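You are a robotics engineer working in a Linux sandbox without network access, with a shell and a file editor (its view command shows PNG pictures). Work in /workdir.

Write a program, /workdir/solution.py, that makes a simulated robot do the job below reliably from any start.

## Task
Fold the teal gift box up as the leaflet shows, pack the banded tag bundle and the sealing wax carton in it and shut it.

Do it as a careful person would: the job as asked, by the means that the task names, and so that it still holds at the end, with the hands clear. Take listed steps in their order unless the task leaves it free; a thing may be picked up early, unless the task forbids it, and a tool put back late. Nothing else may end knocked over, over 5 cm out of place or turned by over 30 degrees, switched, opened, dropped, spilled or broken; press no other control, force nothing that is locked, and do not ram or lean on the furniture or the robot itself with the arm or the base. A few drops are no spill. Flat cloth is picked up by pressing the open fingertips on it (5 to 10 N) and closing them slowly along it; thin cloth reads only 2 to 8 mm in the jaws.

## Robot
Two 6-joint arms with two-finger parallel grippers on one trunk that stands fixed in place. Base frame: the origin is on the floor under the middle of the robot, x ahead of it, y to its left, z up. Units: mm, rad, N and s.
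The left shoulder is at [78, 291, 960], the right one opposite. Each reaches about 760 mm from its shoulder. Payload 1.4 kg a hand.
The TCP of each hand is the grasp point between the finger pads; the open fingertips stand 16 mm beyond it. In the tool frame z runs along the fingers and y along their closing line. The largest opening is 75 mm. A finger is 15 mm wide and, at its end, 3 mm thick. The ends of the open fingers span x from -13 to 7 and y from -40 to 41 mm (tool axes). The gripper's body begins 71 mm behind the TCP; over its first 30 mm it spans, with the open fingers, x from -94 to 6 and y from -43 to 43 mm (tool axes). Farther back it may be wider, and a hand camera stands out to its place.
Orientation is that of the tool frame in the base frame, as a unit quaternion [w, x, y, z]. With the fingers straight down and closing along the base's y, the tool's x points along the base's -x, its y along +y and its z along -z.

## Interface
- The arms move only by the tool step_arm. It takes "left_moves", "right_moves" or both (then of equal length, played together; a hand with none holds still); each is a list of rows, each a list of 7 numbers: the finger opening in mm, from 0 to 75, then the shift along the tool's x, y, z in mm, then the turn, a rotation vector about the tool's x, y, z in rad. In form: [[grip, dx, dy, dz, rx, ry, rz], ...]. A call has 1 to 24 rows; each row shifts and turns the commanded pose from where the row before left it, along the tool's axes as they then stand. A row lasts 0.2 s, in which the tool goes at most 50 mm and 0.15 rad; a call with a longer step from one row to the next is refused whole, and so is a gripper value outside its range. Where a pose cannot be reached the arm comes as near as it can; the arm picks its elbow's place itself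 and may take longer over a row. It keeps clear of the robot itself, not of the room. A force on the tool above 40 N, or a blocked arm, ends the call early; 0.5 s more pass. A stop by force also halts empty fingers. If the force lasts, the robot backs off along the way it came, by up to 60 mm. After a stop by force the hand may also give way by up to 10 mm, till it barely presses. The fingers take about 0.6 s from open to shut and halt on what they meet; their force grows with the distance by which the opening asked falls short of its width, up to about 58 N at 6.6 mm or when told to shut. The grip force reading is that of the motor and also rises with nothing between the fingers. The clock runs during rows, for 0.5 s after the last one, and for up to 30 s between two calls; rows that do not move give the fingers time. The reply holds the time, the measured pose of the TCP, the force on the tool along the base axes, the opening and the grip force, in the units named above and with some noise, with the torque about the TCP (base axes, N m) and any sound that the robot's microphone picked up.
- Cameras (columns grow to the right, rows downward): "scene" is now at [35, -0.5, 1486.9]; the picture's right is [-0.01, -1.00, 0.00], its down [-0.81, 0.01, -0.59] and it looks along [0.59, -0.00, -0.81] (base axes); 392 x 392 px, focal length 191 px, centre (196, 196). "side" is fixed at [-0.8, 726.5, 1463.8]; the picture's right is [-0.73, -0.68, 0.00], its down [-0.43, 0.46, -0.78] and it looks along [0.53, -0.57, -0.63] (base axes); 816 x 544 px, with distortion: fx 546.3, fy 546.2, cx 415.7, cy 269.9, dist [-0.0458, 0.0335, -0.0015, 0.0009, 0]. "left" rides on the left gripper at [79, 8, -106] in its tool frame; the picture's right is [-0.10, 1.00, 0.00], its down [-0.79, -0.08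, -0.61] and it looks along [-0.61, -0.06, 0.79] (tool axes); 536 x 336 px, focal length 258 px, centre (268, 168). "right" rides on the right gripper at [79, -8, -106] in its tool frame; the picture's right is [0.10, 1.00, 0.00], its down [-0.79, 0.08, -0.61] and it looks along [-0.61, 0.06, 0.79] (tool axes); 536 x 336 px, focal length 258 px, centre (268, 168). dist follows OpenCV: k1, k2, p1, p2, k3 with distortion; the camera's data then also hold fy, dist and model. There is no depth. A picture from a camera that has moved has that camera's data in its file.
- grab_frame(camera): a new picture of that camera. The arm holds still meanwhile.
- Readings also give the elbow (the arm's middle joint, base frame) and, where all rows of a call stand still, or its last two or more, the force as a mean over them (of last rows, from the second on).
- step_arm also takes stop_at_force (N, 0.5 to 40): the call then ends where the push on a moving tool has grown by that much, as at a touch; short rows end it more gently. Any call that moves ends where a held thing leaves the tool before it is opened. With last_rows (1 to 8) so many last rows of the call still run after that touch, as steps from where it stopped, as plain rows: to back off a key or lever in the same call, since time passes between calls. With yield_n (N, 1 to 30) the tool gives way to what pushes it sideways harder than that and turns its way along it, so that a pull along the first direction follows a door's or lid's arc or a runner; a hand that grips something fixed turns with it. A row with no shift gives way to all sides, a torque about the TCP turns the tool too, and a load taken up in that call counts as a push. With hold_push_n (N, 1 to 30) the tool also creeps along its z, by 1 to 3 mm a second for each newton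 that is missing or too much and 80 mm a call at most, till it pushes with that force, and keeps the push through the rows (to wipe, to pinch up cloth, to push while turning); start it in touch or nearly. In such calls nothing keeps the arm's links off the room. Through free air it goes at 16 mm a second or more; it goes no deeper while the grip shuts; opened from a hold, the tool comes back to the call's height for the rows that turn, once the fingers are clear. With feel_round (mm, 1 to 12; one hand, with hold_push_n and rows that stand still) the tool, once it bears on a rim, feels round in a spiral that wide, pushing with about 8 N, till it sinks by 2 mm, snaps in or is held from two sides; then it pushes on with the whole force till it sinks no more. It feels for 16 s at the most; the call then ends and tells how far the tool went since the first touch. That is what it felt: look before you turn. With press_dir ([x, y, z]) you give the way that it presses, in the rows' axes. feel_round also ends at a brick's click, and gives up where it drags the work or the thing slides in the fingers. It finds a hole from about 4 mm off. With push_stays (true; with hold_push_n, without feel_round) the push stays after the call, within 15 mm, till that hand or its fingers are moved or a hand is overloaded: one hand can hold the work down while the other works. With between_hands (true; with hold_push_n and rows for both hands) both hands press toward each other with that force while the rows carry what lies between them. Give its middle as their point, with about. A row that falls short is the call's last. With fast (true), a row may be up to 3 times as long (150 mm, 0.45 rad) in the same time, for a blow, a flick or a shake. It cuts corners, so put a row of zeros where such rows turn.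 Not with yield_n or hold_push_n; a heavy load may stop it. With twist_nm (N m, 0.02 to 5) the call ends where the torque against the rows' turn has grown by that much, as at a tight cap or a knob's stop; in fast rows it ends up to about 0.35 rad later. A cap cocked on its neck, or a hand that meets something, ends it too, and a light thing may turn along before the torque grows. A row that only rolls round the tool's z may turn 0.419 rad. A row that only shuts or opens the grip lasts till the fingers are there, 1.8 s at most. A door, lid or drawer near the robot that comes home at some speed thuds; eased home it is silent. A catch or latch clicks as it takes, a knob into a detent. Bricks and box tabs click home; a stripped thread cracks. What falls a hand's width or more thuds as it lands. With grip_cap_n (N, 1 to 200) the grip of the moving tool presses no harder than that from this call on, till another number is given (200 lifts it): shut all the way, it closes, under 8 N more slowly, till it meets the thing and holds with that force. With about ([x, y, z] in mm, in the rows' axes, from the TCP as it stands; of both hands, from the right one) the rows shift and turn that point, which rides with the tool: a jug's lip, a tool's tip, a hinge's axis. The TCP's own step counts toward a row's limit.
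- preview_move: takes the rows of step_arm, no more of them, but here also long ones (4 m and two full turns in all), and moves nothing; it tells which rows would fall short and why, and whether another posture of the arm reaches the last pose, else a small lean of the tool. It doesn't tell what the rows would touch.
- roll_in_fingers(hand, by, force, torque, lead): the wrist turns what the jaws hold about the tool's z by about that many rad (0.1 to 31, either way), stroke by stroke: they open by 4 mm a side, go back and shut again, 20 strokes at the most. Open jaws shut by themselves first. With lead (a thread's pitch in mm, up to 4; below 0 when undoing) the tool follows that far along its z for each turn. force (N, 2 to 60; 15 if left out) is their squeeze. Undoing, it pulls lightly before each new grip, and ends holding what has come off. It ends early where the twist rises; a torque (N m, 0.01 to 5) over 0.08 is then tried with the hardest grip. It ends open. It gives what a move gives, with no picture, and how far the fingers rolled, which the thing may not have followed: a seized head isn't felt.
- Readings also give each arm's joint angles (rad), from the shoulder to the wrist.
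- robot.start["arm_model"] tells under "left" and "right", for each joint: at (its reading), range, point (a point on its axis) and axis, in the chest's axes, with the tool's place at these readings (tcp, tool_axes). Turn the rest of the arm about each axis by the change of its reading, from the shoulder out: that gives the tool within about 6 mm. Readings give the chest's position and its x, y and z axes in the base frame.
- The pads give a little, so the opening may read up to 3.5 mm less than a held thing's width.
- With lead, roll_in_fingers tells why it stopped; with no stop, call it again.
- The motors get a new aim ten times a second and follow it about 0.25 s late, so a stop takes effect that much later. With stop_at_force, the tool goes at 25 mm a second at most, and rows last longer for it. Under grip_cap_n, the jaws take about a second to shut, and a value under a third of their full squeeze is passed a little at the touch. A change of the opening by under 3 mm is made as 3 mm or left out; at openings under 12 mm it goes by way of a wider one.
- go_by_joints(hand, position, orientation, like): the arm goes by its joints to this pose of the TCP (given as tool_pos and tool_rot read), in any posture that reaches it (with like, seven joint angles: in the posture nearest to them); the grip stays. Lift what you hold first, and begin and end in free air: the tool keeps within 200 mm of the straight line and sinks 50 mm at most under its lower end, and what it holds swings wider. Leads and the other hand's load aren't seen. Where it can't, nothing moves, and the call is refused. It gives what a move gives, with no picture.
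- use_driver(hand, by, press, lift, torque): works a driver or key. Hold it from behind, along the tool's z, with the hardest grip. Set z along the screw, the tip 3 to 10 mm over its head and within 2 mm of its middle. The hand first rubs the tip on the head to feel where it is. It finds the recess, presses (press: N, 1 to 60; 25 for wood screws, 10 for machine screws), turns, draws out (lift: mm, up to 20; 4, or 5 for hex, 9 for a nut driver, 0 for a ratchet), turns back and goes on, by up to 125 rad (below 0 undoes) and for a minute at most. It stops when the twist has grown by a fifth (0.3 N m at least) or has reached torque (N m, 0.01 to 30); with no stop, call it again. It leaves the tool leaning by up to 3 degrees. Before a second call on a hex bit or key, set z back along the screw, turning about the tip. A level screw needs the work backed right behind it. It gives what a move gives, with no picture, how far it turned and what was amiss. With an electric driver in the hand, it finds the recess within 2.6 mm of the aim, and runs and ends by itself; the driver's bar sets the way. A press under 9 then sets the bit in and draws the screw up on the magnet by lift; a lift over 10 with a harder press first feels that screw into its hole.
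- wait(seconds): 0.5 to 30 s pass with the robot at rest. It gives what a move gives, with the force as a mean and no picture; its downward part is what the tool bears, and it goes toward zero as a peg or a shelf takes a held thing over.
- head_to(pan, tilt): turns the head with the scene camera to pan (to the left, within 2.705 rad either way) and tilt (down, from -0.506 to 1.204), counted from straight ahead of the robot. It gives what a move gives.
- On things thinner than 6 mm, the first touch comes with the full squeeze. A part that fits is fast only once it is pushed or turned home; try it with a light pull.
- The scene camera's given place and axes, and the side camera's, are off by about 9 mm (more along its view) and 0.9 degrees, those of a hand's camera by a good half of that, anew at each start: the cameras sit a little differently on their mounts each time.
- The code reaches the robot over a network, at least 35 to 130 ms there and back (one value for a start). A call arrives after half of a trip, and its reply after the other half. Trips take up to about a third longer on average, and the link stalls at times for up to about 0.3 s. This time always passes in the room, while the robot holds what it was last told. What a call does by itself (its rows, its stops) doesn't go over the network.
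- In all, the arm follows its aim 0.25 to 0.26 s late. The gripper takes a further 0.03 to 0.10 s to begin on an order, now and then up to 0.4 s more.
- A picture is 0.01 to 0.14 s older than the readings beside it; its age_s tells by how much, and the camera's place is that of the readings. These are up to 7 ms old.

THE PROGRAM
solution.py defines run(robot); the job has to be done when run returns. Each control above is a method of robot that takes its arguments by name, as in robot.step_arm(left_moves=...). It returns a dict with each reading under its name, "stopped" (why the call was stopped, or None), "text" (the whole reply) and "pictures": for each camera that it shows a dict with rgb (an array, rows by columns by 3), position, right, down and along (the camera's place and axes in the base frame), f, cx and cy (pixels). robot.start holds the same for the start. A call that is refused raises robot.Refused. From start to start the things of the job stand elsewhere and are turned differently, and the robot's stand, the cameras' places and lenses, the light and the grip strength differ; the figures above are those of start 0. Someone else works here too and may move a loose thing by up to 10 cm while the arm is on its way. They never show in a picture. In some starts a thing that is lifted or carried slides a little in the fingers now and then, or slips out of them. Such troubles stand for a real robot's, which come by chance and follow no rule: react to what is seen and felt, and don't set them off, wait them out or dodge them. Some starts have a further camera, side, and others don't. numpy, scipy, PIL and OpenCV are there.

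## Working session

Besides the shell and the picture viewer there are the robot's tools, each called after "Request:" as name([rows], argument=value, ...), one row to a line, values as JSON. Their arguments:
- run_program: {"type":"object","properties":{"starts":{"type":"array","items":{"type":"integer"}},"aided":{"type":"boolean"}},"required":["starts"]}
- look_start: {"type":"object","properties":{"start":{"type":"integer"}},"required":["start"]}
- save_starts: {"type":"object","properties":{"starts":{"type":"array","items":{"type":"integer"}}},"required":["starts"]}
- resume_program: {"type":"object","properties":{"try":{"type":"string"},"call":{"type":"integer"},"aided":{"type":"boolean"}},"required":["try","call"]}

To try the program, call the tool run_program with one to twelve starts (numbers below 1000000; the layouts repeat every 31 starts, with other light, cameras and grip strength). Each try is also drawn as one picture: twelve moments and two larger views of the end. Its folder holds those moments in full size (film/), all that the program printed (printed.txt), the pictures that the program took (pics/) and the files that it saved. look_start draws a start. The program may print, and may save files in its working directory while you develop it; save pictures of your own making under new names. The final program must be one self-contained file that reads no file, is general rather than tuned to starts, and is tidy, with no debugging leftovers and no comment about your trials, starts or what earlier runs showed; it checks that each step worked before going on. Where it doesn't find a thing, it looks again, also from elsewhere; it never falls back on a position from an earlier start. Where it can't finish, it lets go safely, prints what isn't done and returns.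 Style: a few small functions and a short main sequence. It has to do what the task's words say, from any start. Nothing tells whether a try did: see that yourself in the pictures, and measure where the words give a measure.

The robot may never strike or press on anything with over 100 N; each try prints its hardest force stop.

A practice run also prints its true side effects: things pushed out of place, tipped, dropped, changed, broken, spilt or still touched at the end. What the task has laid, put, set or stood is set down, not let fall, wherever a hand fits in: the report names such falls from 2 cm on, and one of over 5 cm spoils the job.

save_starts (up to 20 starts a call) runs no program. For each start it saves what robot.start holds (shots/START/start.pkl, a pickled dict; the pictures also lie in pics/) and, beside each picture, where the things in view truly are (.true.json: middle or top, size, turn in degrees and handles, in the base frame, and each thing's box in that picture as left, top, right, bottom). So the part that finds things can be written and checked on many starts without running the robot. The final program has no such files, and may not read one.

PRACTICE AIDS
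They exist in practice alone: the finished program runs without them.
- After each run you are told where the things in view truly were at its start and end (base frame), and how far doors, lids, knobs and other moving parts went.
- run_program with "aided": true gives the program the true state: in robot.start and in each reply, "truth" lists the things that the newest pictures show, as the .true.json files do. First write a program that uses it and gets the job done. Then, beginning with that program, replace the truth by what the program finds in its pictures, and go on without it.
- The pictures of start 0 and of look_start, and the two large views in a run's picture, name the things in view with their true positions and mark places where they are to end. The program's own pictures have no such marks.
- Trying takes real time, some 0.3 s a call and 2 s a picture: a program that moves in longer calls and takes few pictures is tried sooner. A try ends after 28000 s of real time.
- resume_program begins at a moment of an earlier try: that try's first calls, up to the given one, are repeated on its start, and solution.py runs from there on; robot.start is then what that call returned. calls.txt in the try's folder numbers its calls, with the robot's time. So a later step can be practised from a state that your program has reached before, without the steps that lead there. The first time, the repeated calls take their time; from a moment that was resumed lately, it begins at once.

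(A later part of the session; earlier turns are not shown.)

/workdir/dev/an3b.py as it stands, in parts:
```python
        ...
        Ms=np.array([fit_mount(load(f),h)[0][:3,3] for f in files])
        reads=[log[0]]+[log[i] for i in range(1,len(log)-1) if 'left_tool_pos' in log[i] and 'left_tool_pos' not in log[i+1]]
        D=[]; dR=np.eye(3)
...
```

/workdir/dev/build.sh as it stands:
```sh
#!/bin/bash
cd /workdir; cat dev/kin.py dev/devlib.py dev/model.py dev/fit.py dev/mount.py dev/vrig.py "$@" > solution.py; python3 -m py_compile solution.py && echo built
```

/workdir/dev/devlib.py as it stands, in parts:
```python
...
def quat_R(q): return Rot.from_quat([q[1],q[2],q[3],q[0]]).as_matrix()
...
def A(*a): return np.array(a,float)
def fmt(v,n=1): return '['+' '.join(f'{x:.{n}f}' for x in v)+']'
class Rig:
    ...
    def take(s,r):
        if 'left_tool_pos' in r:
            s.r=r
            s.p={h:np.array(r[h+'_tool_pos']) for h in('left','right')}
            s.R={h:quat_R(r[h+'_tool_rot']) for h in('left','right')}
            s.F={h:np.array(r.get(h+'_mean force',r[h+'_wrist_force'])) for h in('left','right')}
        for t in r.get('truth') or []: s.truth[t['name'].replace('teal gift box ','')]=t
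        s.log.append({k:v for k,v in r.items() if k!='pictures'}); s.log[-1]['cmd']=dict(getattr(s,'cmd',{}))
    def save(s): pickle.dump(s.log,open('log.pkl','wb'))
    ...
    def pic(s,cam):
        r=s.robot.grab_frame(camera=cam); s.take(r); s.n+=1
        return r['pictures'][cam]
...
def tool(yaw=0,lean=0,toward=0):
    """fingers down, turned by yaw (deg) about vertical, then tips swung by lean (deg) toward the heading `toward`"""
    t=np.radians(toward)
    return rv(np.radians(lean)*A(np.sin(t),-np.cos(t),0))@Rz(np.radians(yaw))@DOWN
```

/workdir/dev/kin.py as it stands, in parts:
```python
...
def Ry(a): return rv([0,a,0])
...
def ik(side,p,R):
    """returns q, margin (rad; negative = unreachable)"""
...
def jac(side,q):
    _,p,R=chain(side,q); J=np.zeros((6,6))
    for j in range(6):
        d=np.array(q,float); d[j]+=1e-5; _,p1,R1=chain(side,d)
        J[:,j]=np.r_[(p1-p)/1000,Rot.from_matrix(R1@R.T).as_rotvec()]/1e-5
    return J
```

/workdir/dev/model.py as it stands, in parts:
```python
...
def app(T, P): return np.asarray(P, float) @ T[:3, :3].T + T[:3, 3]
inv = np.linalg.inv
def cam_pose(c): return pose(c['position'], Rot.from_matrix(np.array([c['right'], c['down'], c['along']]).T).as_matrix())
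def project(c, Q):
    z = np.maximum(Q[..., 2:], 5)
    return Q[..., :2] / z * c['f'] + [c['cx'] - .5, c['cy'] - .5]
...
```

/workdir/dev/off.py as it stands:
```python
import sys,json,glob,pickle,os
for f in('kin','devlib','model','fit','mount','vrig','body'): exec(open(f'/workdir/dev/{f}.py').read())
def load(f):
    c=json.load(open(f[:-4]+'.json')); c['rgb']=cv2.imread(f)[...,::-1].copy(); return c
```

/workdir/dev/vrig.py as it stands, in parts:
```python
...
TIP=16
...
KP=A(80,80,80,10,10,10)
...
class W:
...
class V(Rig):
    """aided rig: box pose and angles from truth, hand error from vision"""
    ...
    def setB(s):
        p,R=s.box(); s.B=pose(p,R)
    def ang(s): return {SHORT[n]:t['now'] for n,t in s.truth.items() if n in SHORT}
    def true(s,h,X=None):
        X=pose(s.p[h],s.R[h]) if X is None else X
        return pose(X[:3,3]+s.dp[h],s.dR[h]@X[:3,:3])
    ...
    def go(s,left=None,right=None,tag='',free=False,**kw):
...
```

```bash
cd /workdir/dev
cat > e9.py <<'E'
def run(robot):
    g=V(robot,'/workdir/runs/012_start37/state18.pkl'); t=time.time()
    try: main(g)
    finally: g.save(); print('real',time.time()-t)
def main(g):
    v=0; T=lambda phi: tool(-90,phi,0); g.setB()
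    P=lambda phi,s,F=-12,u=47,z=2.5: W((u,v,z),T(phi),s,(0,-s/2,TIP),F=(0,0,F))
    g.go([P(0,75,0,70,60)],tag=None,grip_cap_n=200)
    g.go([P(0,75,0,49,60),P(0,75,0,49,10)],tag=None)
    g.go([P(0,75,-12,49)])
    for phi,s in((15,70),(30,62),(40,48),(40,35),(30,25),(10,22)): g.go([P(phi,s,-12,49)],tag=f'{phi},{s}')
    flat=lambda z,F: W((65,v,z),T(3),25,(0,12.5,TIP),F=(0,0,F))
    for hold in(0,5,25):
        g.go([flat(5,-15)],tag='flat')
        if hold: g.take(g.robot.wait(seconds=hold))
        g.pic(L) if hold==0 else 0
        g.go([flat(30,0),flat(60,0)],tag='up')
        g.take(g.robot.wait(seconds=3)); print(g.ang()['far'])
        if hold==25: break
        g.setB()
        g.go([P(0,75,0,49,60),P(0,75,0,49,10),P(0,75,-12,49)],tag=None)
        g.go([P(phi,s,-12,49) for phi,s in((15,70),(30,62),(40,48),(40,35),(30,25),(10,22))])
    g.take(g.robot.wait(seconds=30)); print(g.ang()['far'])
    g.pic(L)
E
cd ..; dev/build.sh dev/e9.py; cat runs/012_start37/calls.txt | sed -n 15,21p | cut -c1-150
```

```text
built
15 26.4 s step_arm
16 32.0 s step_arm
17 35.0 s step_arm
18 39.4 s step_arm
19 41.0 s step_arm
20 42.6 s step_arm
21 43.9 s step_arm
```

Request:
resume_program(try="012_start37", call=18, aided=true)

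```text
start 37: the program ran to its end; ended at 139 s after 27 calls; force stops 1, the hardest at 40 N; side effects: none; picture: runs/013_start37/film.png
truly, at the start (base frame, mm): teal gift box middle [330.0, 215.0, 751.0], turned -9.0 degrees; banded tag bundle middle [405.0, -115.0, 764.0], turned 149.0 degrees; teal gift box inside top [330.0, 217.0, 753.0], turned -9.0 degrees; sealing wax carton middle [348.0, -197.0, 764.0], turned 142.0 degrees; teal gift box back wall middle [347.0, 326.0, 751.0], turned to -0.0 degrees (shut 90.0, open 0.0); teal gift box left side middle [211.0, 234.0, 751.0], turned to -0.0 degrees (shut 90.0, open 0.0); teal gift box front wall middle [312.0, 104.0, 751.0], turned to -0.0 degrees (shut 90.0, open 0.0); teal gift box right side middle [448.0, 197.0, 751.0], turned to 0.0 degrees (shut 90.0, open 0.0); teal gift box left back ear middle [229.0, 344.0, 751.0], turned to 0.0 degrees (shut 90.0, open 0.0); teal gift box wall top middle [307.0, 76.0, 751.0], turned to -0.0 degrees (shut 90.0, open 0.0); teal gift box right back ear middle [465.0, 307.0, 751.0], turned to 0.0 degrees (shut 90.0, open 0.0); teal gift box left front ear middle [194.0, 123.0, 751.0], turned to -0.0 degrees (shut 90.0, open 0.0); teal gift box right front ear middle [430.0, 85.0, 751.0], turned to -0.0 degrees (shut 90.0, open 0.0); teal gift box inner wall middle [303.0, 48.0, 751.0], turned to -0.0 degrees (shut 90.0, open 0.0); teal gift box lid middle [364.0, 432.0, 751.0], turned to 0.0 degrees (shut 90.0, open 0.0); teal gift box left lid wing middle [257.0, 452.0, 751.0], turned to 0.0 degrees (shut 90.0, open 0.0)
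truly, at the end (base frame, mm): teal gift box middle [195.0, 276.0, 752.0], turned -24.0 degrees; banded tag bundle middle [405.0, -115.0, 764.0], turned 149.0 degrees; teal gift box inside top [196.0, 277.0, 753.0], turned -24.0 degrees; sealing wax carton middle [348.0, -197.0, 764.0], turned 142.0 degrees; teal gift box right side middle [288.0, 234.0, 776.0], turned to 73.0 degrees (shut 90.0, open 0.0); teal gift box right back ear middle [334.0, 336.0, 776.0], turned to -1.2 degrees (shut 90.0, open 0.0); teal gift box right front ear middle [242.0, 131.0, 776.0], turned to -1.2 degrees (shut 90.0, open 0.0); teal gift box front wall middle [149.0, 173.0, 752.0], turned to -0.0 degrees (shut 90.0, open 0.0); teal gift box back wall middle [241.0, 378.0, 752.0], turned to 0.0 degrees (shut 90.0, open 0.0); teal gift box wall top middle [137.0, 147.0, 751.0], turned to -0.0 degrees (shut 90.0, open 0.0); teal gift box inner wall middle [126.0, 121.0, 752.0], turned to 0.0 degrees (shut 90.0, open 0.0); teal gift box left side middle [86.0, 325.0, 752.0], turned to 0.0 degrees (shut 90.0, open 0.0); teal gift box right lid wing middle [386.0, 434.0, 752.0], turned to 0.0 degrees (shut 90.0, open 0.0); teal gift box lid middle [285.0, 476.0, 751.0], turned to -0.0 degrees (shut 90.0, open 0.0); teal gift box left back ear middle [132.0, 427.0, 752.0], turned to 0.3 degrees (shut 90.0, open 0.0); teal gift box left front ear middle [40.0, 222.0, 752.0], turned to 0.4 degrees (shut 90.0, open 0.0)
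truly, parts that move: teal gift box back wall turns from 90 (shut) to 0 (open) degrees: -0 at the start, -0 to 0.1 on the way, 0 at the end; teal gift box left side turns from 90 (shut) to 0 (open) degrees: -0 at the start, -0 to -0 on the way, 0 at the end; teal gift box front wall turns from 90 (shut) to 0 (open) degrees: -0 at the start, -0 to 0.2 on the way, -0 at the end; teal gift box right side turns from 90 (shut) to 0 (open) degrees: 0 at the start, 0 to 134 on the way, 73 at the end; teal gift box left back ear turns from 90 (shut) to 0 (open) degrees: 0 at the start, 0 to 0.3 on the way, 0.3 at the end; teal gift box wall top turns from 90 (shut) to 0 (open) degrees: -0 at the start, -0 to -0 on the way, -0 at the end; teal gift box right back ear turns from 90 (shut) to 0 (open) degrees: 0 at the start, -1.2 to 0 on the way, -1.2 at the end; teal gift box left front ear turns from 90 (shut) to 0 (open) degrees: -0 at the start, -0 to 0.6 on the way, 0.4 at the end
21 43s  l at[46.1 -2.3 0.4] e[-2.9 -2.3 -2.1] F[-2 1 13] g75 rs=62 lfe=1
22 44s 15,70 l at[45.9 -3.4 3.0] e[-3.1 -3.4 0.5] F[3 -0 13] g70 rs=76 lfe=1
23 45s 30,62 l at[46.3 -3.4 4.8] e[-2.7 -3.4 2.3] F[-0 -0 14] g62 rs=92 lfe=1
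24 46s 40,48 l at[48.2 -3.1 4.6] e[-0.8 -3.1 2.1] F[-4 -2 20] g48 rs=110 lfe=1
25 48s 40,35 l at[49.7 -3.5 4.0] e[0.7 -3.5 1.5] F[-3 -1 17] g34 rs=123 lfe=1
26 49s 30,25 l at[54.0 -3.9 4.5] e[5.0 -3.9 2.0] F[2 1 8] g25 rs=134 lfe=1
27 50s 10,22 l at[65.5 -4.7 2.5] e[16.5 -4.7 0.0] F[-1 0 7] g22 rs=104 lfe=1
28 51s flat l at[84.2 -6.3 4.0] e[19.2 -6.3 -1.0] F[1 0 11] g25 rs=93 lfe=1
30 53s up l at[66.6 -0.6 62.5] e[1.6 -0.6 2.5] F[0 -0 -1] g25 rs=71
70.6
32 62s  l at[63.5 -6.3 2.7] e[14.5 -6.3 0.2] F[0 -1 7] g22 rs=103 rbe=-1 rfe=-1
33 62s flat l at[79.1 -8.2 3.9] e[14.1 -8.2 -1.1] F[1 -1 9] g25 rs=92 rbe=-1 rfe=-1
34 70s up l at[66.6 -2.5 60.4] e[1.6 -2.5 0.4] F[-0 0 -3] g25 rs=73 rbe=-1 rfe=-1
73.0
   UNREACHABLE left [49 0 2] [0.63 0.28 3.13 -0.97 1.79 -1.34]
   UNREACHABLE left [49 0 2] [0.64 0.35 3.14 -1.05 1.80 -1.33]
   UNREACHABLE left [49 0 2] [0.62 0.19 3.08 -0.75 1.77 -1.33]
   SHORT left ["row 6 (row 6: the arm would meet the robot's body; short by 8.0 mm and 0.07 rad)"]
36 77s  l at[67.1 -6.4 12.1] e[18.1 -6.4 9.6] F[-1 -3 19] g61 rs=87 rbe=-1 rfe=-1
   STOP stopped in row 2 (left hand): the force on the tool passed its limit at 40 N (the readings are from after the stop); the commanded pose is now the measured one
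   SHORT left ["row 1 (row 1: the arm would meet the robot's body; short by 10.0 mm and 0.07 rad)"]
37 78s flat l at[85.9 -5.5 18.0] e[20.9 -5.5 13.0] F[0 -1 0] g25 rs=94 rbe=-1 rfe=-1
38 105s up l at[59.2 1.1 58.6] e[-5.8 1.1 -1.4] F[1 -0 -4] g25 rs=73 rbe=-1 rfe=-1
73.0
73.0
real 352.1095645427704
```

```bash
cd /workdir; python3 - <<'E'
import pickle
for run in('013_start37','012_start68','012_start6'):
    L=pickle.load(open(f'runs/{run}/log.pkl','rb')); print(run)
    a=None
    for r in L:
        if 'left_gripper_force' not in r: continue
        T={t['name']:t for t in r.get('truth') or []}
        if 'teal gift box right side' in T and r['time']>40 and r['time']<66: print(r['time'],r['left_gripper_width'],r['left_gripper_force'],T['teal gift box right side']['now'],T['teal gift box']['centre'],r['left_wrist_torque'])
E
ls runs/013_start37/film
```

```text
013_start37
40.5 74.6 0.1 62.1 [329.0, 220.0, 752.0] [0.04, -0.09, -0.02]
41.6 74.6 0.0 62.1 [329.0, 220.0, 752.0] [-0.04, 0.01, -0.09]
43.0 74.6 0.1 62.1 [329.0, 220.0, 751.0] [0.04, 0.54, -0.02]
44.1 69.5 0.1 76.5 [329.0, 219.0, 751.0] [0.02, 0.61, -0.06]
45.3 62.2 0.0 92.2 [329.0, 219.0, 751.0] [-0.02, 0.53, 0.0]
46.3 47.6 0.0 109.9 [328.0, 220.0, 751.0] [-0.07, 0.49, 0.08]
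47.5 34.2 0.0 123.3 [328.0, 220.0, 751.0] [-0.12, 0.28, -0.03]
48.6 24.6 2.0 134.0 [328.0, 220.0, 751.0] [0.03, -0.14, -0.05]
49.8 22.1 3.2 104.3 [326.0, 220.0, 751.0] [0.05, -0.13, 0.01]
50.7 24.6 0.1 92.9 [320.0, 221.0, 751.0] [0.1, 0.01, 0.06]
52.6 25.0 0.0 70.6 [282.0, 235.0, 752.0] [-0.1, -0.02, -0.02]
56.1 25.0 0.0 70.6 [282.0, 235.0, 752.0] [-0.09, 0.0, -0.06]
58.1 75.0 0.1 70.6 [282.0, 235.0, 751.0] [0.19, 0.47, 0.02]
61.5 22.4 0.9 103.4 [277.0, 236.0, 751.0] [0.05, -0.07, 0.09]
62.4 25.1 0.2 92.1 [268.0, 238.0, 751.0] [0.04, -0.02, 0.04]
012_start68
40.2 68.6 4.1 30.7 [325.0, 217.0, 751.0] [0.13, 0.77, 0.07]
45.8 35.1 5.0 47.9 [322.0, 217.0, 751.0] [0.04, 0.46, -0.02]
47.8 10.1 5.1 119.2 [316.0, 219.0, 751.0] [-0.26, 0.58, -0.2]
51.9 75.0 0.1 60.0 [313.0, 221.0, 752.0] [0.04, -0.05, 0.02]
53.4 60.0 0.0 60.0 [313.0, 221.0, 751.0] [0.04, 0.37, -0.01]
54.6 44.6 0.0 60.0 [315.0, 220.0, 751.0] [0.03, 0.19, -0.02]
55.8 26.4 0.3 63.8 [316.0, 220.0, 751.0] [-0.02, 0.1, -0.03]
56.9 7.4 0.9 84.3 [316.0, 220.0, 751.0] [-0.09, 0.07, 0.0]
58.1 2.5 18.8 89.7 [312.0, 221.0, 752.0] [-0.03, 0.03, 0.1]
58.8 2.5 19.0 89.7 [312.0, 221.0, 752.0] [-0.03, 0.02, 0.04]
60.2 60.2 0.2 60.1 [311.0, 222.0, 752.0] [-0.04, -0.02, -0.05]
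61.6 44.1 0.0 64.7 [310.0, 222.0, 752.0] [0.05, 0.04, 0.07]
62.8 28.9 1.1 87.9 [308.0, 223.0, 751.0] [0.03, 0.27, -0.01]
64.6 60.4 0.0 60.1 [299.0, 225.0, 752.0] [-0.02, -0.06, 0.04]
012_start6
41.5 67.8 1.4 30.7 [323.0, 220.0, 751.0] [0.16, 0.69, -0.01]
47.1 59.5 7.6 33.0 [322.0, 220.0, 751.0] [0.1, 0.65, 0.06]
50.3 28.5 3.0 83.6 [322.0, 220.0, 751.0] [0.06, 0.1, 0.02]
55.1 74.6 0.0 43.0 [309.0, 224.0, 751.0] [0.02, -0.08, 0.03]
56.6 59.5 0.0 43.0 [309.0, 224.0, 751.0] [0.13, 0.63, 0.04]
58.0 42.2 4.8 44.7 [309.0, 224.0, 751.0] [0.08, 0.2, 0.16]
59.2 27.2 1.9 64.4 [309.0, 224.0, 751.0] [-0.02, 0.25, 0.04]
60.4 10.9 2.1 83.5 [309.0, 224.0, 751.0] [0.19, 0.27, 0.11]
62.0 2.6 23.3 87.4 [307.0, 225.0, 751.0] [-0.01, 0.14, 0.09]
62.8 2.6 23.3 87.4 [307.0, 225.0, 751.0] [-0.01, 0.08, 0.06]
64.2 60.2 0.0 47.2 [298.0, 228.0, 752.0] [-0.02, -0.02, 0.03]
65.2 51.5 1.4 50.9 [298.0, 228.0, 751.0] [0.18, 0.35, 0.16]
00_0s.png
01_6s.png
02_22s.png
03_32s.png
04_39s.png
05_45s.png
06_56s.png
07_61s.png
08_68s.png
09_73s.png
10_139s.png
11_139s.png
```

```bash
cd /workdir/dev; cat > e10.py <<'E'
def run(robot):
    g=V(robot,'/workdir/runs/012_start37/state18.pkl'); t=time.time()
    try: main(g)
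    finally: g.save(); print('real',time.time()-t)
def main(g):
    v=0; T=lambda phi: tool(-90,phi,0); g.setB()
    P=lambda phi,s,F=-12,u=49,z=2.5: W((u,v,z),T(phi),s,(0,-s/2,TIP),F=(0,0,F))
    g.go([P(0,75,0,70,60)],tag=None,grip_cap_n=200)
    g.go([P(0,75,0,49,60),P(0,75,0,49,10),P(0,75,-20)],tag=None)
    path=[(15,70),(30,62),(42,46),(48,34)]
    for hold in(0,3,10,30):
        r=g.go([P(phi,s,-20) for phi,s in path],tag=f'hold{hold}')
        if hold==30:
            for s in(31,28,25): r=g.go([P(50,s,-20)]); print(r['left_gripper_force'],r['left_wrist_torque'])
            g.pic(L)
        if hold: g.take(g.robot.wait(seconds=hold))
        g.go([P(40,62,-20),P(20,75,-20),P(0,75,-20)],tag='free'); print(g.ang()['far'])
    g.take(g.robot.wait(seconds=20)); print(g.ang()['far'])
E
cd ..; dev/build.sh dev/e10.py
```

```text
built
```

Request:
resume_program(try="012_start37", call=18, aided=true)

```text
start 37: the program ran to its end; ended at 130 s after 18 calls; force stops 0; side effects: gift box is still touched; gift box right side is still touched; picture: runs/014_start37/film.png
truly, at the start (base frame, mm): teal gift box middle [330.0, 215.0, 751.0], turned -9.0 degrees; banded tag bundle middle [405.0, -115.0, 764.0], turned 149.0 degrees; teal gift box inside top [330.0, 217.0, 753.0], turned -9.0 degrees; sealing wax carton middle [348.0, -197.0, 764.0], turned 142.0 degrees; teal gift box back wall middle [347.0, 326.0, 751.0], turned to -0.0 degrees (shut 90.0, open 0.0); teal gift box left side middle [211.0, 234.0, 751.0], turned to -0.0 degrees (shut 90.0, open 0.0); teal gift box front wall middle [312.0, 104.0, 751.0], turned to -0.0 degrees (shut 90.0, open 0.0); teal gift box right side middle [448.0, 197.0, 751.0], turned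 to 0.0 degrees (shut 90.0, open 0.0); teal gift box left back ear middle [229.0, 344.0, 751.0], turned to 0.0 degrees (shut 90.0, open 0.0); teal gift box wall top middle [307.0, 76.0, 751.0], turned to -0.0 degrees (shut 90.0, open 0.0); teal gift box right back ear middle [465.0, 307.0, 751.0], turned to 0.0 degrees (shut 90.0, open 0.0); teal gift box left front ear middle [194.0, 123.0, 751.0], turned to -0.0 degrees (shut 90.0, open 0.0); teal gift box right front ear middle [430.0, 85.0, 751.0], turned to -0.0 degrees (shut 90.0, open 0.0); teal gift box inner wall middle [303.0, 48.0, 751.0], turned to -0.0 degrees (shut 90.0, open 0.0); teal gift box lid middle [364.0, 432.0, 751.0], turned to 0.0 degrees (shut 90.0, open 0.0); teal gift box left lid wing middle [257.0, 452.0, 751.0], turned to 0.0 degrees (shut 90.0, open 0.0)
truly, at the end (base frame, mm): teal gift box middle [335.0, 219.0, 751.0], turned -10.0 degrees; banded tag bundle middle [405.0, -115.0, 764.0], turned 149.0 degrees; teal gift box inside top [335.0, 221.0, 753.0], turned -10.0 degrees; sealing wax carton middle [348.0, -197.0, 764.0], turned 142.0 degrees; teal gift box right side middle [453.0, 199.0, 753.0], turned to 3.2 degrees (shut 90.0, open 0.0); teal gift box right front ear middle [434.0, 88.0, 753.0], turned to 0.0 degrees (shut 90.0, open 0.0); teal gift box right back ear middle [471.0, 309.0, 753.0], turned to 0.0 degrees (shut 90.0, open 0.0); teal gift box front wall middle [316.0, 109.0, 752.0], turned to 0.0 degrees (shut 90.0, open 0.0); teal gift box back wall middle [353.0, 330.0, 752.0], turned to 0.0 degrees (shut 90.0, open 0.0); teal gift box wall top middle [311.0, 80.0, 752.0], turned to -0.0 degrees (shut 90.0, open 0.0); teal gift box inner wall middle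 [306.0, 52.0, 752.0], turned to -0.0 degrees (shut 90.0, open 0.0); teal gift box left side middle [217.0, 239.0, 752.0], turned to 0.1 degrees (shut 90.0, open 0.0); teal gift box right lid wing middle [480.0, 420.0, 752.0], turned to 0.0 degrees (shut 90.0, open 0.0); teal gift box left front ear middle [198.0, 128.0, 752.0], turned to 0.6 degrees (shut 90.0, open 0.0); teal gift box left back ear middle [236.0, 349.0, 752.0], turned to 0.3 degrees (shut 90.0, open 0.0); teal gift box lid middle [371.0, 435.0, 752.0], turned to -0.0 degrees (shut 90.0, open 0.0)
truly, parts that move: teal gift box back wall turns from 90 (shut) to 0 (open) degrees: -0 at the start, -0 to -0 on the way, 0 at the end; teal gift box left side turns from 90 (shut) to 0 (open) degrees: -0 at the start, -0 to 0.1 on the way, 0.1 at the end; teal gift box front wall turns from 90 (shut) to 0 (open) degrees: -0 at the start, -0 to 0.2 on the way, 0 at the end; teal gift box right side turns from 90 (shut) to 0 (open) degrees: 0 at the start, 0 to 134.9 on the way, 3.2 at the end; teal gift box left back ear turns from 90 (shut) to 0 (open) degrees: 0 at the start, 0 to 0.3 on the way, 0.3 at the end; teal gift box wall top turns from 90 (shut) to 0 (open) degrees: -0 at the start, -0 to -0 on the way, -0 at the end; teal gift box right back ear turns from 90 (shut) to 0 (open) degrees: 0 at the start, -1 to 0 on the way, 0 at the end; teal gift box left front ear turns from 90 (shut) to 0 (open) degrees: -0 at the start, -0 to 0.6 on the way, 0.6 at the end
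21 45s hold0 l at[38.1 -4.1 -0.9] e[-10.9 -4.1 -3.4] F[-9 -3 28] g34 rs=135 rbe=-1 lfe=1 rfe=-1
22 48s free l at[48.9 -1.6 -0.3] e[-0.1 -1.6 -2.8] F[-6 0 19] g75 lfe=1
-0.0
23 50s hold3 l at[39.7 -3.6 -1.1] e[-9.3 -3.6 -3.6] F[-9 -5 28] g32 rs=25 lfe=1
24 56s free l at[50.2 -1.6 -0.2] e[1.2 -1.6 -2.7] F[-4 -2 18] g75 lfe=1
0.1
25 58s hold10 l at[40.6 -3.4 -1.9] e[-8.4 -3.4 -4.4] F[-5 -1 25] g32 rs=24 lfe=1
26 71s free l at[53.2 -1.9 -0.2] e[4.2 -1.9 -2.7] F[-4 1 18] g75 rs=2 lfe=1
1.8
27 73s hold30 l at[41.9 -3.6 -1.2] e[-7.1 -3.6 -3.7] F[-4 -2 23] g32 rs=24 lfe=1
28 74s  l at[42.4 -3.4 -1.0] e[-6.6 -3.4 -3.5] F[-6 -1 25] g32 rs=24 lfe=1
0.1 [-0.1, 0.27, 0.1]
29 75s  l at[41.7 -3.5 -1.8] e[-7.3 -3.5 -4.3] F[-5 -1 24] g27 rs=24 lfe=1
0.0 [-0.07, 0.13, 0.01]
30 76s  l at[42.0 -3.9 -1.2] e[-7.0 -3.9 -3.7] F[-3 -1 23] g24 rs=24 lfe=1
0.0 [-0.06, 0.14, -0.13]
32 110s free l at[54.6 -1.7 -0.1] e[5.6 -1.7 -2.6] F[-3 -1 18] g75 rs=3 lfe=1
3.4
3.2
real 346.324045419693
```

```bash
cd /workdir/dev; cat > an4.py <<'E'
from off import *
E_,T_=[],[]
for run in('011_start6','011_start68','011_start99','012_start68','012_start37','013_start37','014_start37'):
    Lg=pickle.load(open(f'../runs/{run}/log.pkl','rb'))
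    for r in Lg:
        if 'left_tool_pos' not in r or not isinstance(r['cmd'].get('left'),np.ndarray) or r.get('stopped'): continue
        if any(k.startswith('left hand') for k in r): continue
        C=r['cmd']['left']; qc=ik('left',C[:3,3],C[:3,:3])[0]; q=ik('left',np.array(r['left_tool_pos']),quat_R(r['left_tool_rot']))[0]
        E_.append(qc-q); T_.append(-jac('left',q).T@np.r_[r['left_wrist_force'],r['left_wrist_torque']])
E_=np.array(E_);T_=np.array(T_); ok=abs(E_).max(1)<.3; E_,T_=E_[ok],T_[ok]
for j in range(6):
    a=np.polyfit(E_[:,j],T_[:,j],1); print(j,a.round(2),np.std(T_[:,j]-np.polyval(a,E_[:,j])).round(3),np.ptp(E_[:,j]).round(3))
import matplotlib; matplotlib.use('Agg'); import matplotlib.pyplot as plt
f,ax=plt.subplots(2,3,figsize=(11,6))
for j in range(6): ax.flat[j].plot(E_[:,j],T_[:,j],'.')
plt.savefig('../v/a.png',dpi=80)
E
python3 an4.py
```

```text
0 [ 4.762e+01 -3.000e-02] 0.315 0.026
1 [79.62 -0.22] 0.836 0.124
2 [84.39 -0.12] 0.702 0.072
3 [ 9.98 -0.07] 0.659 0.416
4 [ 1.009e+01 -1.000e-02] 0.129 0.128
5 [ 1.191e+01 -1.000e-02] 0.126 0.073Traceback (most recent call last):
  File "/workdir/dev/an4.py", line 13, in <module>
    import matplotlib; matplotlib.use('Agg'); import matplotlib.pyplot as plt
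    ^^^^^^^^^^^^^^^^^
ModuleNotFoundError: No module named 'matplotlib'
```

```bash
cd /workdir/dev; cat an3c.py; cat > e10.py <<'E'
def run(robot):
    g=V(robot,'/workdir/runs/012_start37/state18.pkl'); t=time.time()
    try: main(g)
    finally: g.save(); print('real',time.time()-t)
def main(g):
    v=0; T=lambda phi: tool(-90,phi,0); g.setB()
    P=lambda phi,s,F=-10,u=70,z=2.5: W((u,v,z),T(phi),s,(0,-s/2,TIP),F=(0,0,F))
    g.go([P(0,75,0,70,10),P(0,75)],tag=None,grip_cap_n=200)
    path=[(15,50),(30,36),(42,26),(48,19)]
    for hold in(0,3,10,25):
        r=g.go([P(phi,s) for phi,s in path],tag=f'hold{hold}'); print(r['left_gripper_force'])
        if hold==25: g.pic(L)
        if hold: g.take(g.robot.wait(seconds=hold))
        g.go([P(40,40),P(20,65),P(0,70)],tag=None); print(g.ang()['far'])
    g.take(g.robot.wait(seconds=10)); print(g.ang()['far'])
E
cd ..; dev/build.sh dev/e10.py
```

```text
from off import *
from scipy.optimize import least_squares
np.set_printoptions(linewidth=200,suppress=True,precision=1)
DATA=pickle.load(open('/workdir/v/cal.pkl','rb'))
def grav(h,q):
    P,p,R=chain(h,q); m=[(1.2,(P[0]+P[1])/2),(1.0,(P[1]+P[2])/2),(.5,P[3]),(.7,P[4])]
    r=lambda x:np.hypot(x[0]-60,x[1]-(300 if h=='left' else -300))
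    return np.array([sum(w*(r(x)-r(P[j])) for w,x in m[j:])*.00981 for j in range(3)])
for (st,h),(M,B,D) in DATA.items():
  for name in('const','joint','joint+tool','joint+tool+grav','all'):
    def model(x,q,X0):
        if name=='const': return pose(X0[:3,3]+x[6:9],rv(x[9:12])@X0[:3,:3])
        dq=x[:6].copy()
        if name in('joint+tool+grav','all'): dq[1:4]+=x[12:15]*grav(h,q)
        _,p,R=chain(h,q+dq); _,p0,R0=chain(h,q); X=pose(X0[:3,3]+p-p0,R@R0.T@X0[:3,:3])
        if name!='joint': X=X@pose(x[6:9],rv(x[9:12]))
        if name=='all': X=pose(x[15:18],rv(x[18:21]))@X
        return X
    def res(x,raw=False):
        out=[]
        for q,X0,X,cov,T,I in D:
            E=inv(model(x,q,X0)@M)@B@inv(T); a=A(0,0,145); e=np.r_[log_R(E[:3,:3]),app(E,a)-a]
            out.append(e*[57,57,57,1,1,1] if raw else np.linalg.cholesky(inv(cov+np.diag([.002]*3+[.3]*3)**2)).T@e)
        return np.array(out) if raw else np.r_[np.ravel(out),x/np.r_[[.05]*6,[10]*3,[.05]*3,[.01]*3,[3]*3,[.01]*3]]
    r=least_squares(res,np.zeros(21)); e=res(r.x,True)
    print(st,h,name,'cost %.0f'%r.cost,np.sqrt((e**2).mean(0)),'| dq',np.degrees(r.x[:6]),r.x[6:9],np.degrees(r.x[9:12]),r.x[12:15]*1000 if 'grav' in name else '')
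built
```

Request:
resume_program(try="012_start37", call=18, aided=true)

```text
start 37: the program ran to its end; ended at 109 s after 14 calls; force stops 0; side effects: gift box is still touched; picture: runs/015_start37/film.png
truly, at the start (base frame, mm): teal gift box middle [330.0, 215.0, 751.0], turned -9.0 degrees; banded tag bundle middle [405.0, -115.0, 764.0], turned 149.0 degrees; teal gift box inside top [330.0, 217.0, 753.0], turned -9.0 degrees; sealing wax carton middle [348.0, -197.0, 764.0], turned 142.0 degrees; teal gift box back wall middle [347.0, 326.0, 751.0], turned to -0.0 degrees (shut 90.0, open 0.0); teal gift box left side middle [211.0, 234.0, 751.0], turned to -0.0 degrees (shut 90.0, open 0.0); teal gift box front wall middle [312.0, 104.0, 751.0], turned to -0.0 degrees (shut 90.0, open 0.0); teal gift box right side middle [448.0, 197.0, 751.0], turned to 0.0 degrees (shut 90.0, open 0.0); teal gift box left back ear middle [229.0, 344.0, 751.0], turned to 0.0 degrees (shut 90.0, open 0.0); teal gift box wall top middle [307.0, 76.0, 751.0], turned to -0.0 degrees (shut 90.0, open 0.0); teal gift box right back ear middle [465.0, 307.0, 751.0], turned to 0.0 degrees (shut 90.0, open 0.0); teal gift box left front ear middle [194.0, 123.0, 751.0], turned to -0.0 degrees (shut 90.0, open 0.0); teal gift box right front ear middle [430.0, 85.0, 751.0], turned to -0.0 degrees (shut 90.0, open 0.0); teal gift box inner wall middle [303.0, 48.0, 751.0], turned to -0.0 degrees (shut 90.0, open 0.0); teal gift box lid middle [364.0, 432.0, 751.0], turned to 0.0 degrees (shut 90.0, open 0.0); teal gift box left lid wing middle [257.0, 452.0, 751.0], turned to 0.0 degrees (shut 90.0, open 0.0)
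truly, at the end (base frame, mm): teal gift box middle [318.0, 222.0, 751.0], turned -10.0 degrees; banded tag bundle middle [405.0, -115.0, 764.0], turned 149.0 degrees; teal gift box inside top [319.0, 224.0, 753.0], turned -10.0 degrees; sealing wax carton middle [348.0, -197.0, 764.0], turned 142.0 degrees; teal gift box right side middle [421.0, 204.0, 775.0], turned to 65.3 degrees (shut 90.0, open 0.0); teal gift box right front ear middle [402.0, 93.0, 775.0], turned to 0.0 degrees (shut 90.0, open 0.0); teal gift box right back ear middle [441.0, 314.0, 775.0], turned to 0.0 degrees (shut 90.0, open 0.0); teal gift box front wall middle [299.0, 112.0, 752.0], turned to 0.1 degrees (shut 90.0, open 0.0); teal gift box back wall middle [338.0, 333.0, 752.0], turned to 0.0 degrees (shut 90.0, open 0.0); teal gift box wall top middle [293.0, 83.0, 752.0], turned to -0.0 degrees (shut 90.0, open 0.0); teal gift box inner wall middle [289.0, 55.0, 752.0], turned to -0.0 degrees (shut 90.0, open 0.0); teal gift box right lid wing middle [465.0, 422.0, 752.0], turned to 0.0 degrees (shut 90.0, open 0.0); teal gift box left side middle [200.0, 243.0, 752.0], turned to 0.0 degrees (shut 90.0, open 0.0); teal gift box lid middle [357.0, 438.0, 752.0], turned to -0.0 degrees (shut 90.0, open 0.0); teal gift box left front ear middle [181.0, 132.0, 752.0], turned to 0.5 degrees (shut 90.0, open 0.0); teal gift box left back ear middle [220.0, 353.0, 752.0], turned to 0.3 degrees (shut 90.0, open 0.0)
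truly, parts that move: teal gift box back wall turns from 90 (shut) to 0 (open) degrees: -0 at the start, -0 to -0 on the way, 0 at the end; teal gift box left side turns from 90 (shut) to 0 (open) degrees: -0 at the start, -0 to -0 on the way, 0 at the end; teal gift box front wall turns from 90 (shut) to 0 (open) degrees: -0 at the start, -0 to 0.2 on the way, 0.1 at the end; teal gift box right side turns from 90 (shut) to 0 (open) degrees: 0 at the start, 0 to 122 on the way, 65.3 at the end; teal gift box left back ear turns from 90 (shut) to 0 (open) degrees: 0 at the start, 0 to 0.3 on the way, 0.3 at the end; teal gift box wall top turns from 90 (shut) to 0 (open) degrees: -0 at the start, -0 to -0 on the way, -0 at the end; teal gift box right back ear turns from 90 (shut) to 0 (open) degrees: 0 at the start, 0 to 0 on the way, 0 at the end; teal gift box left front ear turns from 90 (shut) to 0 (open) degrees: -0 at the start, -0 to 0.6 on the way, 0.5 at the end
20 43s hold0 l at[72.4 -5.1 5.0] e[2.4 -5.1 2.5] F[0 -1 12] g19 rs=122 lfe=1
0.0
63.6
22 48s hold3 l at[74.2 -5.0 4.7] e[4.2 -5.0 2.2] F[1 -0 12] g19 rs=118 lfe=1
0.1
65.1
24 56s hold10 l at[72.3 -5.6 4.5] e[2.3 -5.6 2.0] F[1 -1 11] g19 rs=118
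0.0
65.3
26 71s hold25 l at[72.6 -5.1 4.8] e[2.6 -5.1 2.3] F[0 -0 12] g18 rs=118
0.1
65.3
65.3
real 347.96010518074036
```

```bash
cd /workdir/dev
cat > e11.py <<'E'
def run(robot):
    g=V(robot,'/workdir/runs/012_start37/state18.pkl'); t=time.time()
    try: main(g)
    finally: g.save(); print('real',time.time()-t)
def main(g):
    v=0; T=lambda phi: tool(-90,phi,0); g.setB()
    def rep(): t=g.truth['teal gift box']; print('      box',t['centre'],t['yaw'])
    g.go([W((80,0,70),T(0),75),W((135,30,70),T(0),0),W((135,30,35),T(0),0)],tag=None,grip_cap_n=200)
    g.pic(L)
    for u in(122,116,110,104,98): g.go(W((u,30,35),T(0),0,step=5)); rep()
    g.go([W((125,30,35),T(0),0),W((125,30,70),T(0),0)],tag=None); g.setB()
    g.go([W((135,125,70),T(0),0),W((135,125,33),T(0),0)],tag=None); g.pic(L)
    for a in(0,15,30,45,60,80,100,120):
        a=np.radians(a); g.go(W((117-42*np.sin(a),83+42*np.cos(a),33),T(0),0,step=10)); rep()
    g.pic(L)
E
cd ..; dev/build.sh dev/e11.py
```

```text
built
```

Request:
resume_program(try="012_start37", call=18, aided=true)

```text
start 37: the program ran to its end; ended at 56 s after 19 calls; force stops 0; side effects: none; picture: runs/016_start37/film.png
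truly, at the start (base frame, mm): teal gift box middle [330.0, 215.0, 751.0], turned -9.0 degrees; banded tag bundle middle [405.0, -115.0, 764.0], turned 149.0 degrees; teal gift box inside top [330.0, 217.0, 753.0], turned -9.0 degrees; sealing wax carton middle [348.0, -197.0, 764.0], turned 142.0 degrees; teal gift box back wall middle [347.0, 326.0, 751.0], turned to -0.0 degrees (shut 90.0, open 0.0); teal gift box left side middle [211.0, 234.0, 751.0], turned to -0.0 degrees (shut 90.0, open 0.0); teal gift box front wall middle [312.0, 104.0, 751.0], turned to -0.0 degrees (shut 90.0, open 0.0); teal gift box right side middle [448.0, 197.0, 751.0], turned to 0.0 degrees (shut 90.0, open 0.0); teal gift box left back ear middle [229.0, 344.0, 751.0], turned to 0.0 degrees (shut 90.0, open 0.0); teal gift box wall top middle [307.0, 76.0, 751.0], turned to -0.0 degrees (shut 90.0, open 0.0); teal gift box right back ear middle [465.0, 307.0, 751.0], turned to 0.0 degrees (shut 90.0, open 0.0); teal gift box left front ear middle [194.0, 123.0, 751.0], turned to -0.0 degrees (shut 90.0, open 0.0); teal gift box right front ear middle [430.0, 85.0, 751.0], turned to -0.0 degrees (shut 90.0, open 0.0); teal gift box inner wall middle [303.0, 48.0, 751.0], turned to -0.0 degrees (shut 90.0, open 0.0); teal gift box lid middle [364.0, 432.0, 751.0], turned to 0.0 degrees (shut 90.0, open 0.0); teal gift box left lid wing middle [257.0, 452.0, 751.0], turned to 0.0 degrees (shut 90.0, open 0.0)
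truly, at the end (base frame, mm): teal gift box middle [255.0, 213.0, 752.0], turned -14.0 degrees; banded tag bundle middle [405.0, -115.0, 764.0], turned 149.0 degrees; teal gift box inside top [255.0, 215.0, 753.0], turned -14.0 degrees; sealing wax carton middle [348.0, -197.0, 764.0], turned 142.0 degrees; teal gift box right back ear middle [384.0, 297.0, 774.0], turned to 1.4 degrees (shut 90.0, open 0.0); teal gift box right side middle [358.0, 188.0, 774.0], turned to 60.9 degrees (shut 90.0, open 0.0); teal gift box back wall middle [281.0, 322.0, 751.0], turned to -0.0 degrees (shut 90.0, open 0.0); teal gift box right lid wing middle [414.0, 404.0, 752.0], turned to 0.0 degrees (shut 90.0, open 0.0); teal gift box lid middle [307.0, 426.0, 751.0], turned to 0.0 degrees (shut 90.0, open 0.0); teal gift box right front ear middle [332.0, 79.0, 774.0], turned to 0.0 degrees (shut 90.0, open 0.0); teal gift box front wall middle [228.0, 104.0, 752.0], turned to 0.0 degrees (shut 90.0, open 0.0); teal gift box left back ear middle [165.0, 350.0, 752.0], turned to 0.3 degrees (shut 90.0, open 0.0); teal gift box left side middle [139.0, 241.0, 752.0], turned to 0.0 degrees (shut 90.0, open 0.0); teal gift box wall top middle [222.0, 76.0, 752.0], turned to -0.0 degrees (shut 90.0, open 0.0); teal gift box lid flap middle [331.0, 526.0, 752.0], turned to 0.0 degrees (shut 90.0, open 0.0); teal gift box inner wall middle [215.0, 48.0, 752.0], turned to -0.0 degrees (shut 90.0, open 0.0)
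truly, parts that move: teal gift box back wall turns from 90 (shut) to 0 (open) degrees: -0 at the start, -0 to -0 on the way, -0 at the end; teal gift box left side turns from 90 (shut) to 0 (open) degrees: -0 at the start, -0 to -0 on the way, 0 at the end; teal gift box front wall turns from 90 (shut) to 0 (open) degrees: -0 at the start, -0 to 0.2 on the way, 0 at the end; teal gift box right side turns from 90 (shut) to 0 (open) degrees: 0 at the start, 0 to 62.3 on the way, 60.9 at the end; teal gift box left back ear turns from 90 (shut) to 0 (open) degrees: 0 at the start, 0 to 0.3 on the way, 0.3 at the end; teal gift box wall top turns from 90 (shut) to 0 (open) degrees: -0 at the start, -0 to -0 on the way, -0 at the end; teal gift box right back ear turns from 90 (shut) to 0 (open) degrees: 0 at the start, 0 to 1.8 on the way, 1.4 at the end; teal gift box left front ear turns from 90 (shut) to 0 (open) degrees: -0 at the start, -0 to 0.6 on the way, 0.6 at the end
21 42s  l at[123.3 30.0 34.9] e[1.3 0.0 -0.1] F[5 -0 -1] g0 rs=62 lfe=1
      box [328.0, 220.0, 752.0] -9.0
22 43s  l at[118.7 28.7 35.6] e[2.7 -1.3 0.6] F[5 -1 -0] g0 rs=62 lfe=1
      box [324.0, 220.0, 752.0] -10.0
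23 44s  l at[112.5 29.0 36.8] e[2.5 -1.0 1.8] F[4 -0 -1] g0 rs=62 lfe=1
      box [318.0, 222.0, 751.0] -10.0
24 45s  l at[107.6 28.7 36.7] e[3.6 -1.3 1.7] F[4 -1 -1] g0 rs=62 lfe=1
      box [313.0, 223.0, 752.0] -11.0
25 46s  l at[101.3 29.4 37.0] e[3.3 -0.6 2.0] F[5 -1 -0] g0 rs=62 lfe=1
      box [307.0, 225.0, 752.0] -11.0
29 49s  l at[117.8 128.1 33.2] e[0.8 3.1 0.2] F[6 1 -2] g0 rs=62 rbe=2 lfe=1
      box [303.0, 225.0, 752.0] -11.0
30 50s  l at[108.9 126.5 34.3] e[2.8 3.0 1.3] F[5 1 0] g0 rs=62 rbe=2 lfe=1
      box [295.0, 225.0, 752.0] -11.0
31 51s  l at[100.4 120.6 34.2] e[4.4 1.3 1.2] F[4 1 -0] g0 rs=62 rbe=2 lfe=1
      box [286.0, 224.0, 752.0] -11.0
32 52s  l at[91.2 112.8 34.3] e[3.9 0.1 1.3] F[3 1 -1] g0 rs=62 rbe=2 lfe=1
      box [275.0, 221.0, 752.0] -11.0
33 53s  l at[85.2 104.4 34.2] e[4.5 0.4 1.2] F[5 0 -1] g0 rs=62 rbe=2 lfe=1
      box [268.0, 220.0, 752.0] -12.0
34 54s  l at[78.7 91.3 34.6] e[3.1 1.0 1.6] F[6 1 -1] g0 rs=62 rbe=2 lfe=1
      box [259.0, 216.0, 752.0] -13.0
35 55s  l at[78.4 77.0 34.3] e[2.8 1.3 1.3] F[3 0 -1] g0 rs=61 rbe=1 lfe=1
      box [256.0, 215.0, 752.0] -13.0
36 56s  l at[81.3 63.6 34.7] e[0.7 1.6 1.7] F[-4 1 1] g0 rs=61 rbe=1 lfe=1
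      box [255.0, 213.0, 752.0] -14.0
real 70.20372462272644
```

```bash
cd /workdir/dev; cat > reach1.py <<'E'
from off import *
def pitch(R,b): return R@Ry(np.radians(b))
print('max tilt (best beta) rows r, cols gamma (outward dir vs radial)')
for bmax in(0,20):
  print('    ',*[f'{g:9d}' for g in range(0,181,30)])
  for r in(200,250,300,350,400,450,500,550):
    row=[]
    for gam in range(0,181,30):
        best=(-1,0,0)
        for sg in(-90,90):
            for b in range(-bmax,bmax+1,10):
                ok=-1
                for phi in range(0,61,5):
                    R=pitch(tool(gam+sg,phi,gam),b); y=(-1 if sg<0 else 1)*(34 if phi<20 else 20)
                    if ik('left',A(60+r,300,752)-R@A(0,y,16),R)[1]<.08: break
                    ok=phi
                if ok-abs(b)/100>best[0]-abs(best[1])/100: best=(ok,b,sg)
        row.append(f'{best[0]:3d}({best[1]:+3d}{"a" if best[2]<0 else "b"})')
    print(r,' ',*row)
E
python3 reach1.py
cat > edge.py <<'E'
from off import *
out={}
for s in range(31):
    c=load(f'../shots/{s}/pics/000_scene.png'); T={}
    for f in glob.glob(f'../shots/{s}/pics/*.true.json'):
        for t in json.load(open(f))['things']: T[t['name']]=t
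    k=2.; ys,xs=np.meshgrid(np.arange(500,-350,-k),np.arange(900,100,-k)); P=np.dstack([xs,ys,xs*0+750])
    x=project(c,app(inv(cam_pose(c)),P.reshape(-1,3))).reshape(*xs.shape,2).astype(np.float32)
    im=cv2.remap(c['rgb'],x[...,0],x[...,1],cv2.INTER_LINEAR).astype(float)
    yel=(im[...,1]-im[...,2]>.2*im[...,1])&(im[...,1]>.8*im[...,0])&(im[...,0]>.92*im[...,1])&(im[...,1]>110)
    pts=np.array([(ys[0,j],xs[np.nonzero(yel[:,j])[0].max(),0]) for j in range(yel.shape[1]) if yel[:,j].any()])
    best=max(((abs(pts[:,1]-(a+b*pts[:,0]))<4).sum(),a,b) for a in range(150,420,2) for b in np.arange(-.25,.25,.01))
    wh=(abs(im[...,1]-im[...,2])<.17*im[...,1])&(im[...,1]>130)&(xs>480)&(ys>0)&(im[...,0]>.85*im[...,1]); wh=cv2.morphologyEx(wh.astype(np.uint8),cv2.MORPH_OPEN,np.ones((5,5)))>0
    b=T['teal gift box']; i1,i2=A(*T['banded tag bundle']['centre'][:2]),A(*T['sealing wax carton']['centre'][:2])
    out[s]=dict(box=(*b['centre'][:2],b['yaw']),edge=best[1:],items=(i1,i2),yaws=(T['banded tag bundle']['yaw'],T['sealing wax carton']['yaw']),leaf=xs[wh].min() if wh.any() else 0)
    print(s,out[s]['box'],'edge',best[1],round(best[2],2),'leaf',out[s]['leaf'],'board',fmt((i1+i2)/2,0),end=' | ' if s%2==0 else '\n')
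pickle.dump(out,open('../v/layouts.pkl','wb'))
E
python3 edge.py
```

```text
max tilt (best beta) rows r, cols gamma (outward dir vs radial)
             0        30        60        90       120       150       180
200    20( +0a)  60( +0a)  60( +0a)  60( +0a)  60( +0a)  60( +0b)  55( +0a)
250    35( +0a)  60( +0a)  60( +0a)  60( +0a)  55( +0a)  50( +0a)  45( +0a)
300    50( +0a)  60( +0a)  60( +0a)  60( +0a)  50( +0a)  40( +0a)  40( +0a)
350    55( +0a)  60( +0a)  60( +0a)  60( +0a)  40( +0a)  30( +0a)  30( +0a)
400    60( +0a)  60( +0a)  60( +0a)  60( +0a)  30( +0a)  25( +0a)  25( +0a)
450    60( +0a)  60( +0a)  60( +0a)  45( +0a)  20( +0a)  15( +0a)  15( +0a)
500    -1( +0b)  -1( +0b)  -1( +0b)  -1( +0b)   0( +0a)   5( +0a)  10( +0a)
550    -1( +0b)  -1( +0b)  -1( +0b)  -1( +0b)  -1( +0b)  -1( +0b)   0( +0a)
             0        30        60        90       120       150       180
200    40(+20a)  60( +0a)  60( +0a)  60( +0a)  60( +0a)  60( +0b)  55( +0a)
250    60(+20a)  60( +0a)  60( +0a)  60( +0a)  60(-10a)  60(+20b)  45( +0a)
300    60(+20a)  60( +0a)  60( +0a)  60( +0a)  60(-20a)  50(+20b)  40( +0a)
350    60(+10a)  60( +0a)  60( +0a)  60( +0a)  55(-20a)  45(+20b)  30( +0a)
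400    60( +0a)  60( +0a)  60( +0a)  60( +0a)  50(-20a)  35(+10b)  25( +0a)
450    60( +0a)  60( +0a)  60( +0a)  60(-10a)  45(-20a)  30(+20b)  15( +0a)
500    -1( +0b)  60(+10b)  60(-10a)  60(-20a)  25(-20a)  20(+20b)  10( +0a)
550    -1( +0b)  -1( +0b)  -1( +0b)  50(-20a)  10(-20a)  15(+20b)   0( +0a)
0 (488.0, 198.0, -12.0) edge 362 -0.05 leaf 742.0 board [666 -202] | 1 (469.0, 169.0, -18.0) edge 290 -0.07 leaf 704.0 board [529 -132]
2 (399.0, 111.0, 20.0) edge 238 -0.05 leaf 534.0 board [457 -241] | 3 (408.0, 242.0, 26.0) edge 230 -0.03 leaf 532.0 board [525 -170]
4 (383.0, 219.0, 9.0) edge 268 -0.07 leaf 710.0 board [569 -60] | 5 (475.0, 209.0, 36.0) edge 244 -0.04 leaf 640.0 board [412 -160]
6 (330.0, 215.0, -9.0) edge 196 -0.04 leaf 646.0 board [376 -156] | 7 (462.0, 159.0, 30.0) edge 254 -0.07 leaf 580.0 board [580 -185]
8 (465.0, 165.0, 24.0) edge 182 0.0 leaf 614.0 board [384 -242] | 9 (402.0, 113.0, 22.0) edge 194 -0.05 leaf 554.0 board [334 -242]
10 (367.0, 62.0, -22.0) edge 188 -0.02 leaf 484.0 board [525 -254] | 11 (498.0, 227.0, -1.0) edge 310 -0.08 leaf 724.0 board [480 -116]
12 (427.0, 179.0, 8.0) edge 204 -0.01 leaf 652.0 board [398 -134] | 13 (380.0, 128.0, 9.0) edge 210 0.04 leaf 546.0 board [534 -171]
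14 (499.0, 108.0, 5.0) edge 346 -0.07 leaf 516.0 board [702 -138] | 15 (457.0, 164.0, -6.0) edge 306 -0.06 leaf 742.0 board [516 -196]
16 (499.0, 264.0, 17.0) edge 258 -0.05 leaf 528.0 board [554 -46] | 17 (442.0, 141.0, -17.0) edge 278 -0.07 leaf 656.0 board [588 -162]
18 (441.0, 126.0, -10.0) edge 274 -0.09 leaf 606.0 board [524 -206] | 19 (483.0, 162.0, 39.0) edge 288 -0.06 leaf 730.0 board [627 -206]
20 (365.0, 286.0, 32.0) edge 194 -0.04 leaf 518.0 board [530 -110] | 21 (504.0, 113.0, 2.0) edge 302 -0.08 leaf 722.0 board [546 -284]
22 (418.0, 69.0, -9.0) edge 244 -0.08 leaf 632.0 board [545 -210] | 23 (534.0, 102.0, 20.0) edge 400 -0.06 leaf 840.0 board [594 -263]
24 (392.0, 138.0, 36.0) edge 178 -0.01 leaf 612.0 board [451 -252] | 25 (538.0, 129.0, 25.0) edge 328 -0.05 leaf 682.0 board [582 -286]
26 (525.0, 158.0, 22.0) edge 340 -0.05 leaf 606.0 board [555 -158] | 27 (520.0, 132.0, 34.0) edge 338 -0.06 leaf 696.0 board [604 -162]
28 (414.0, 118.0, -26.0) edge 238 -0.06 leaf 516.0 board [515 -252] | 29 (431.0, 63.0, 7.0) edge 198 0.0 leaf 632.0 board [422 -253]
30 (395.0, 179.0, 14.0) edge 202 -0.04 leaf 588.0 board [504 -136] | 
```

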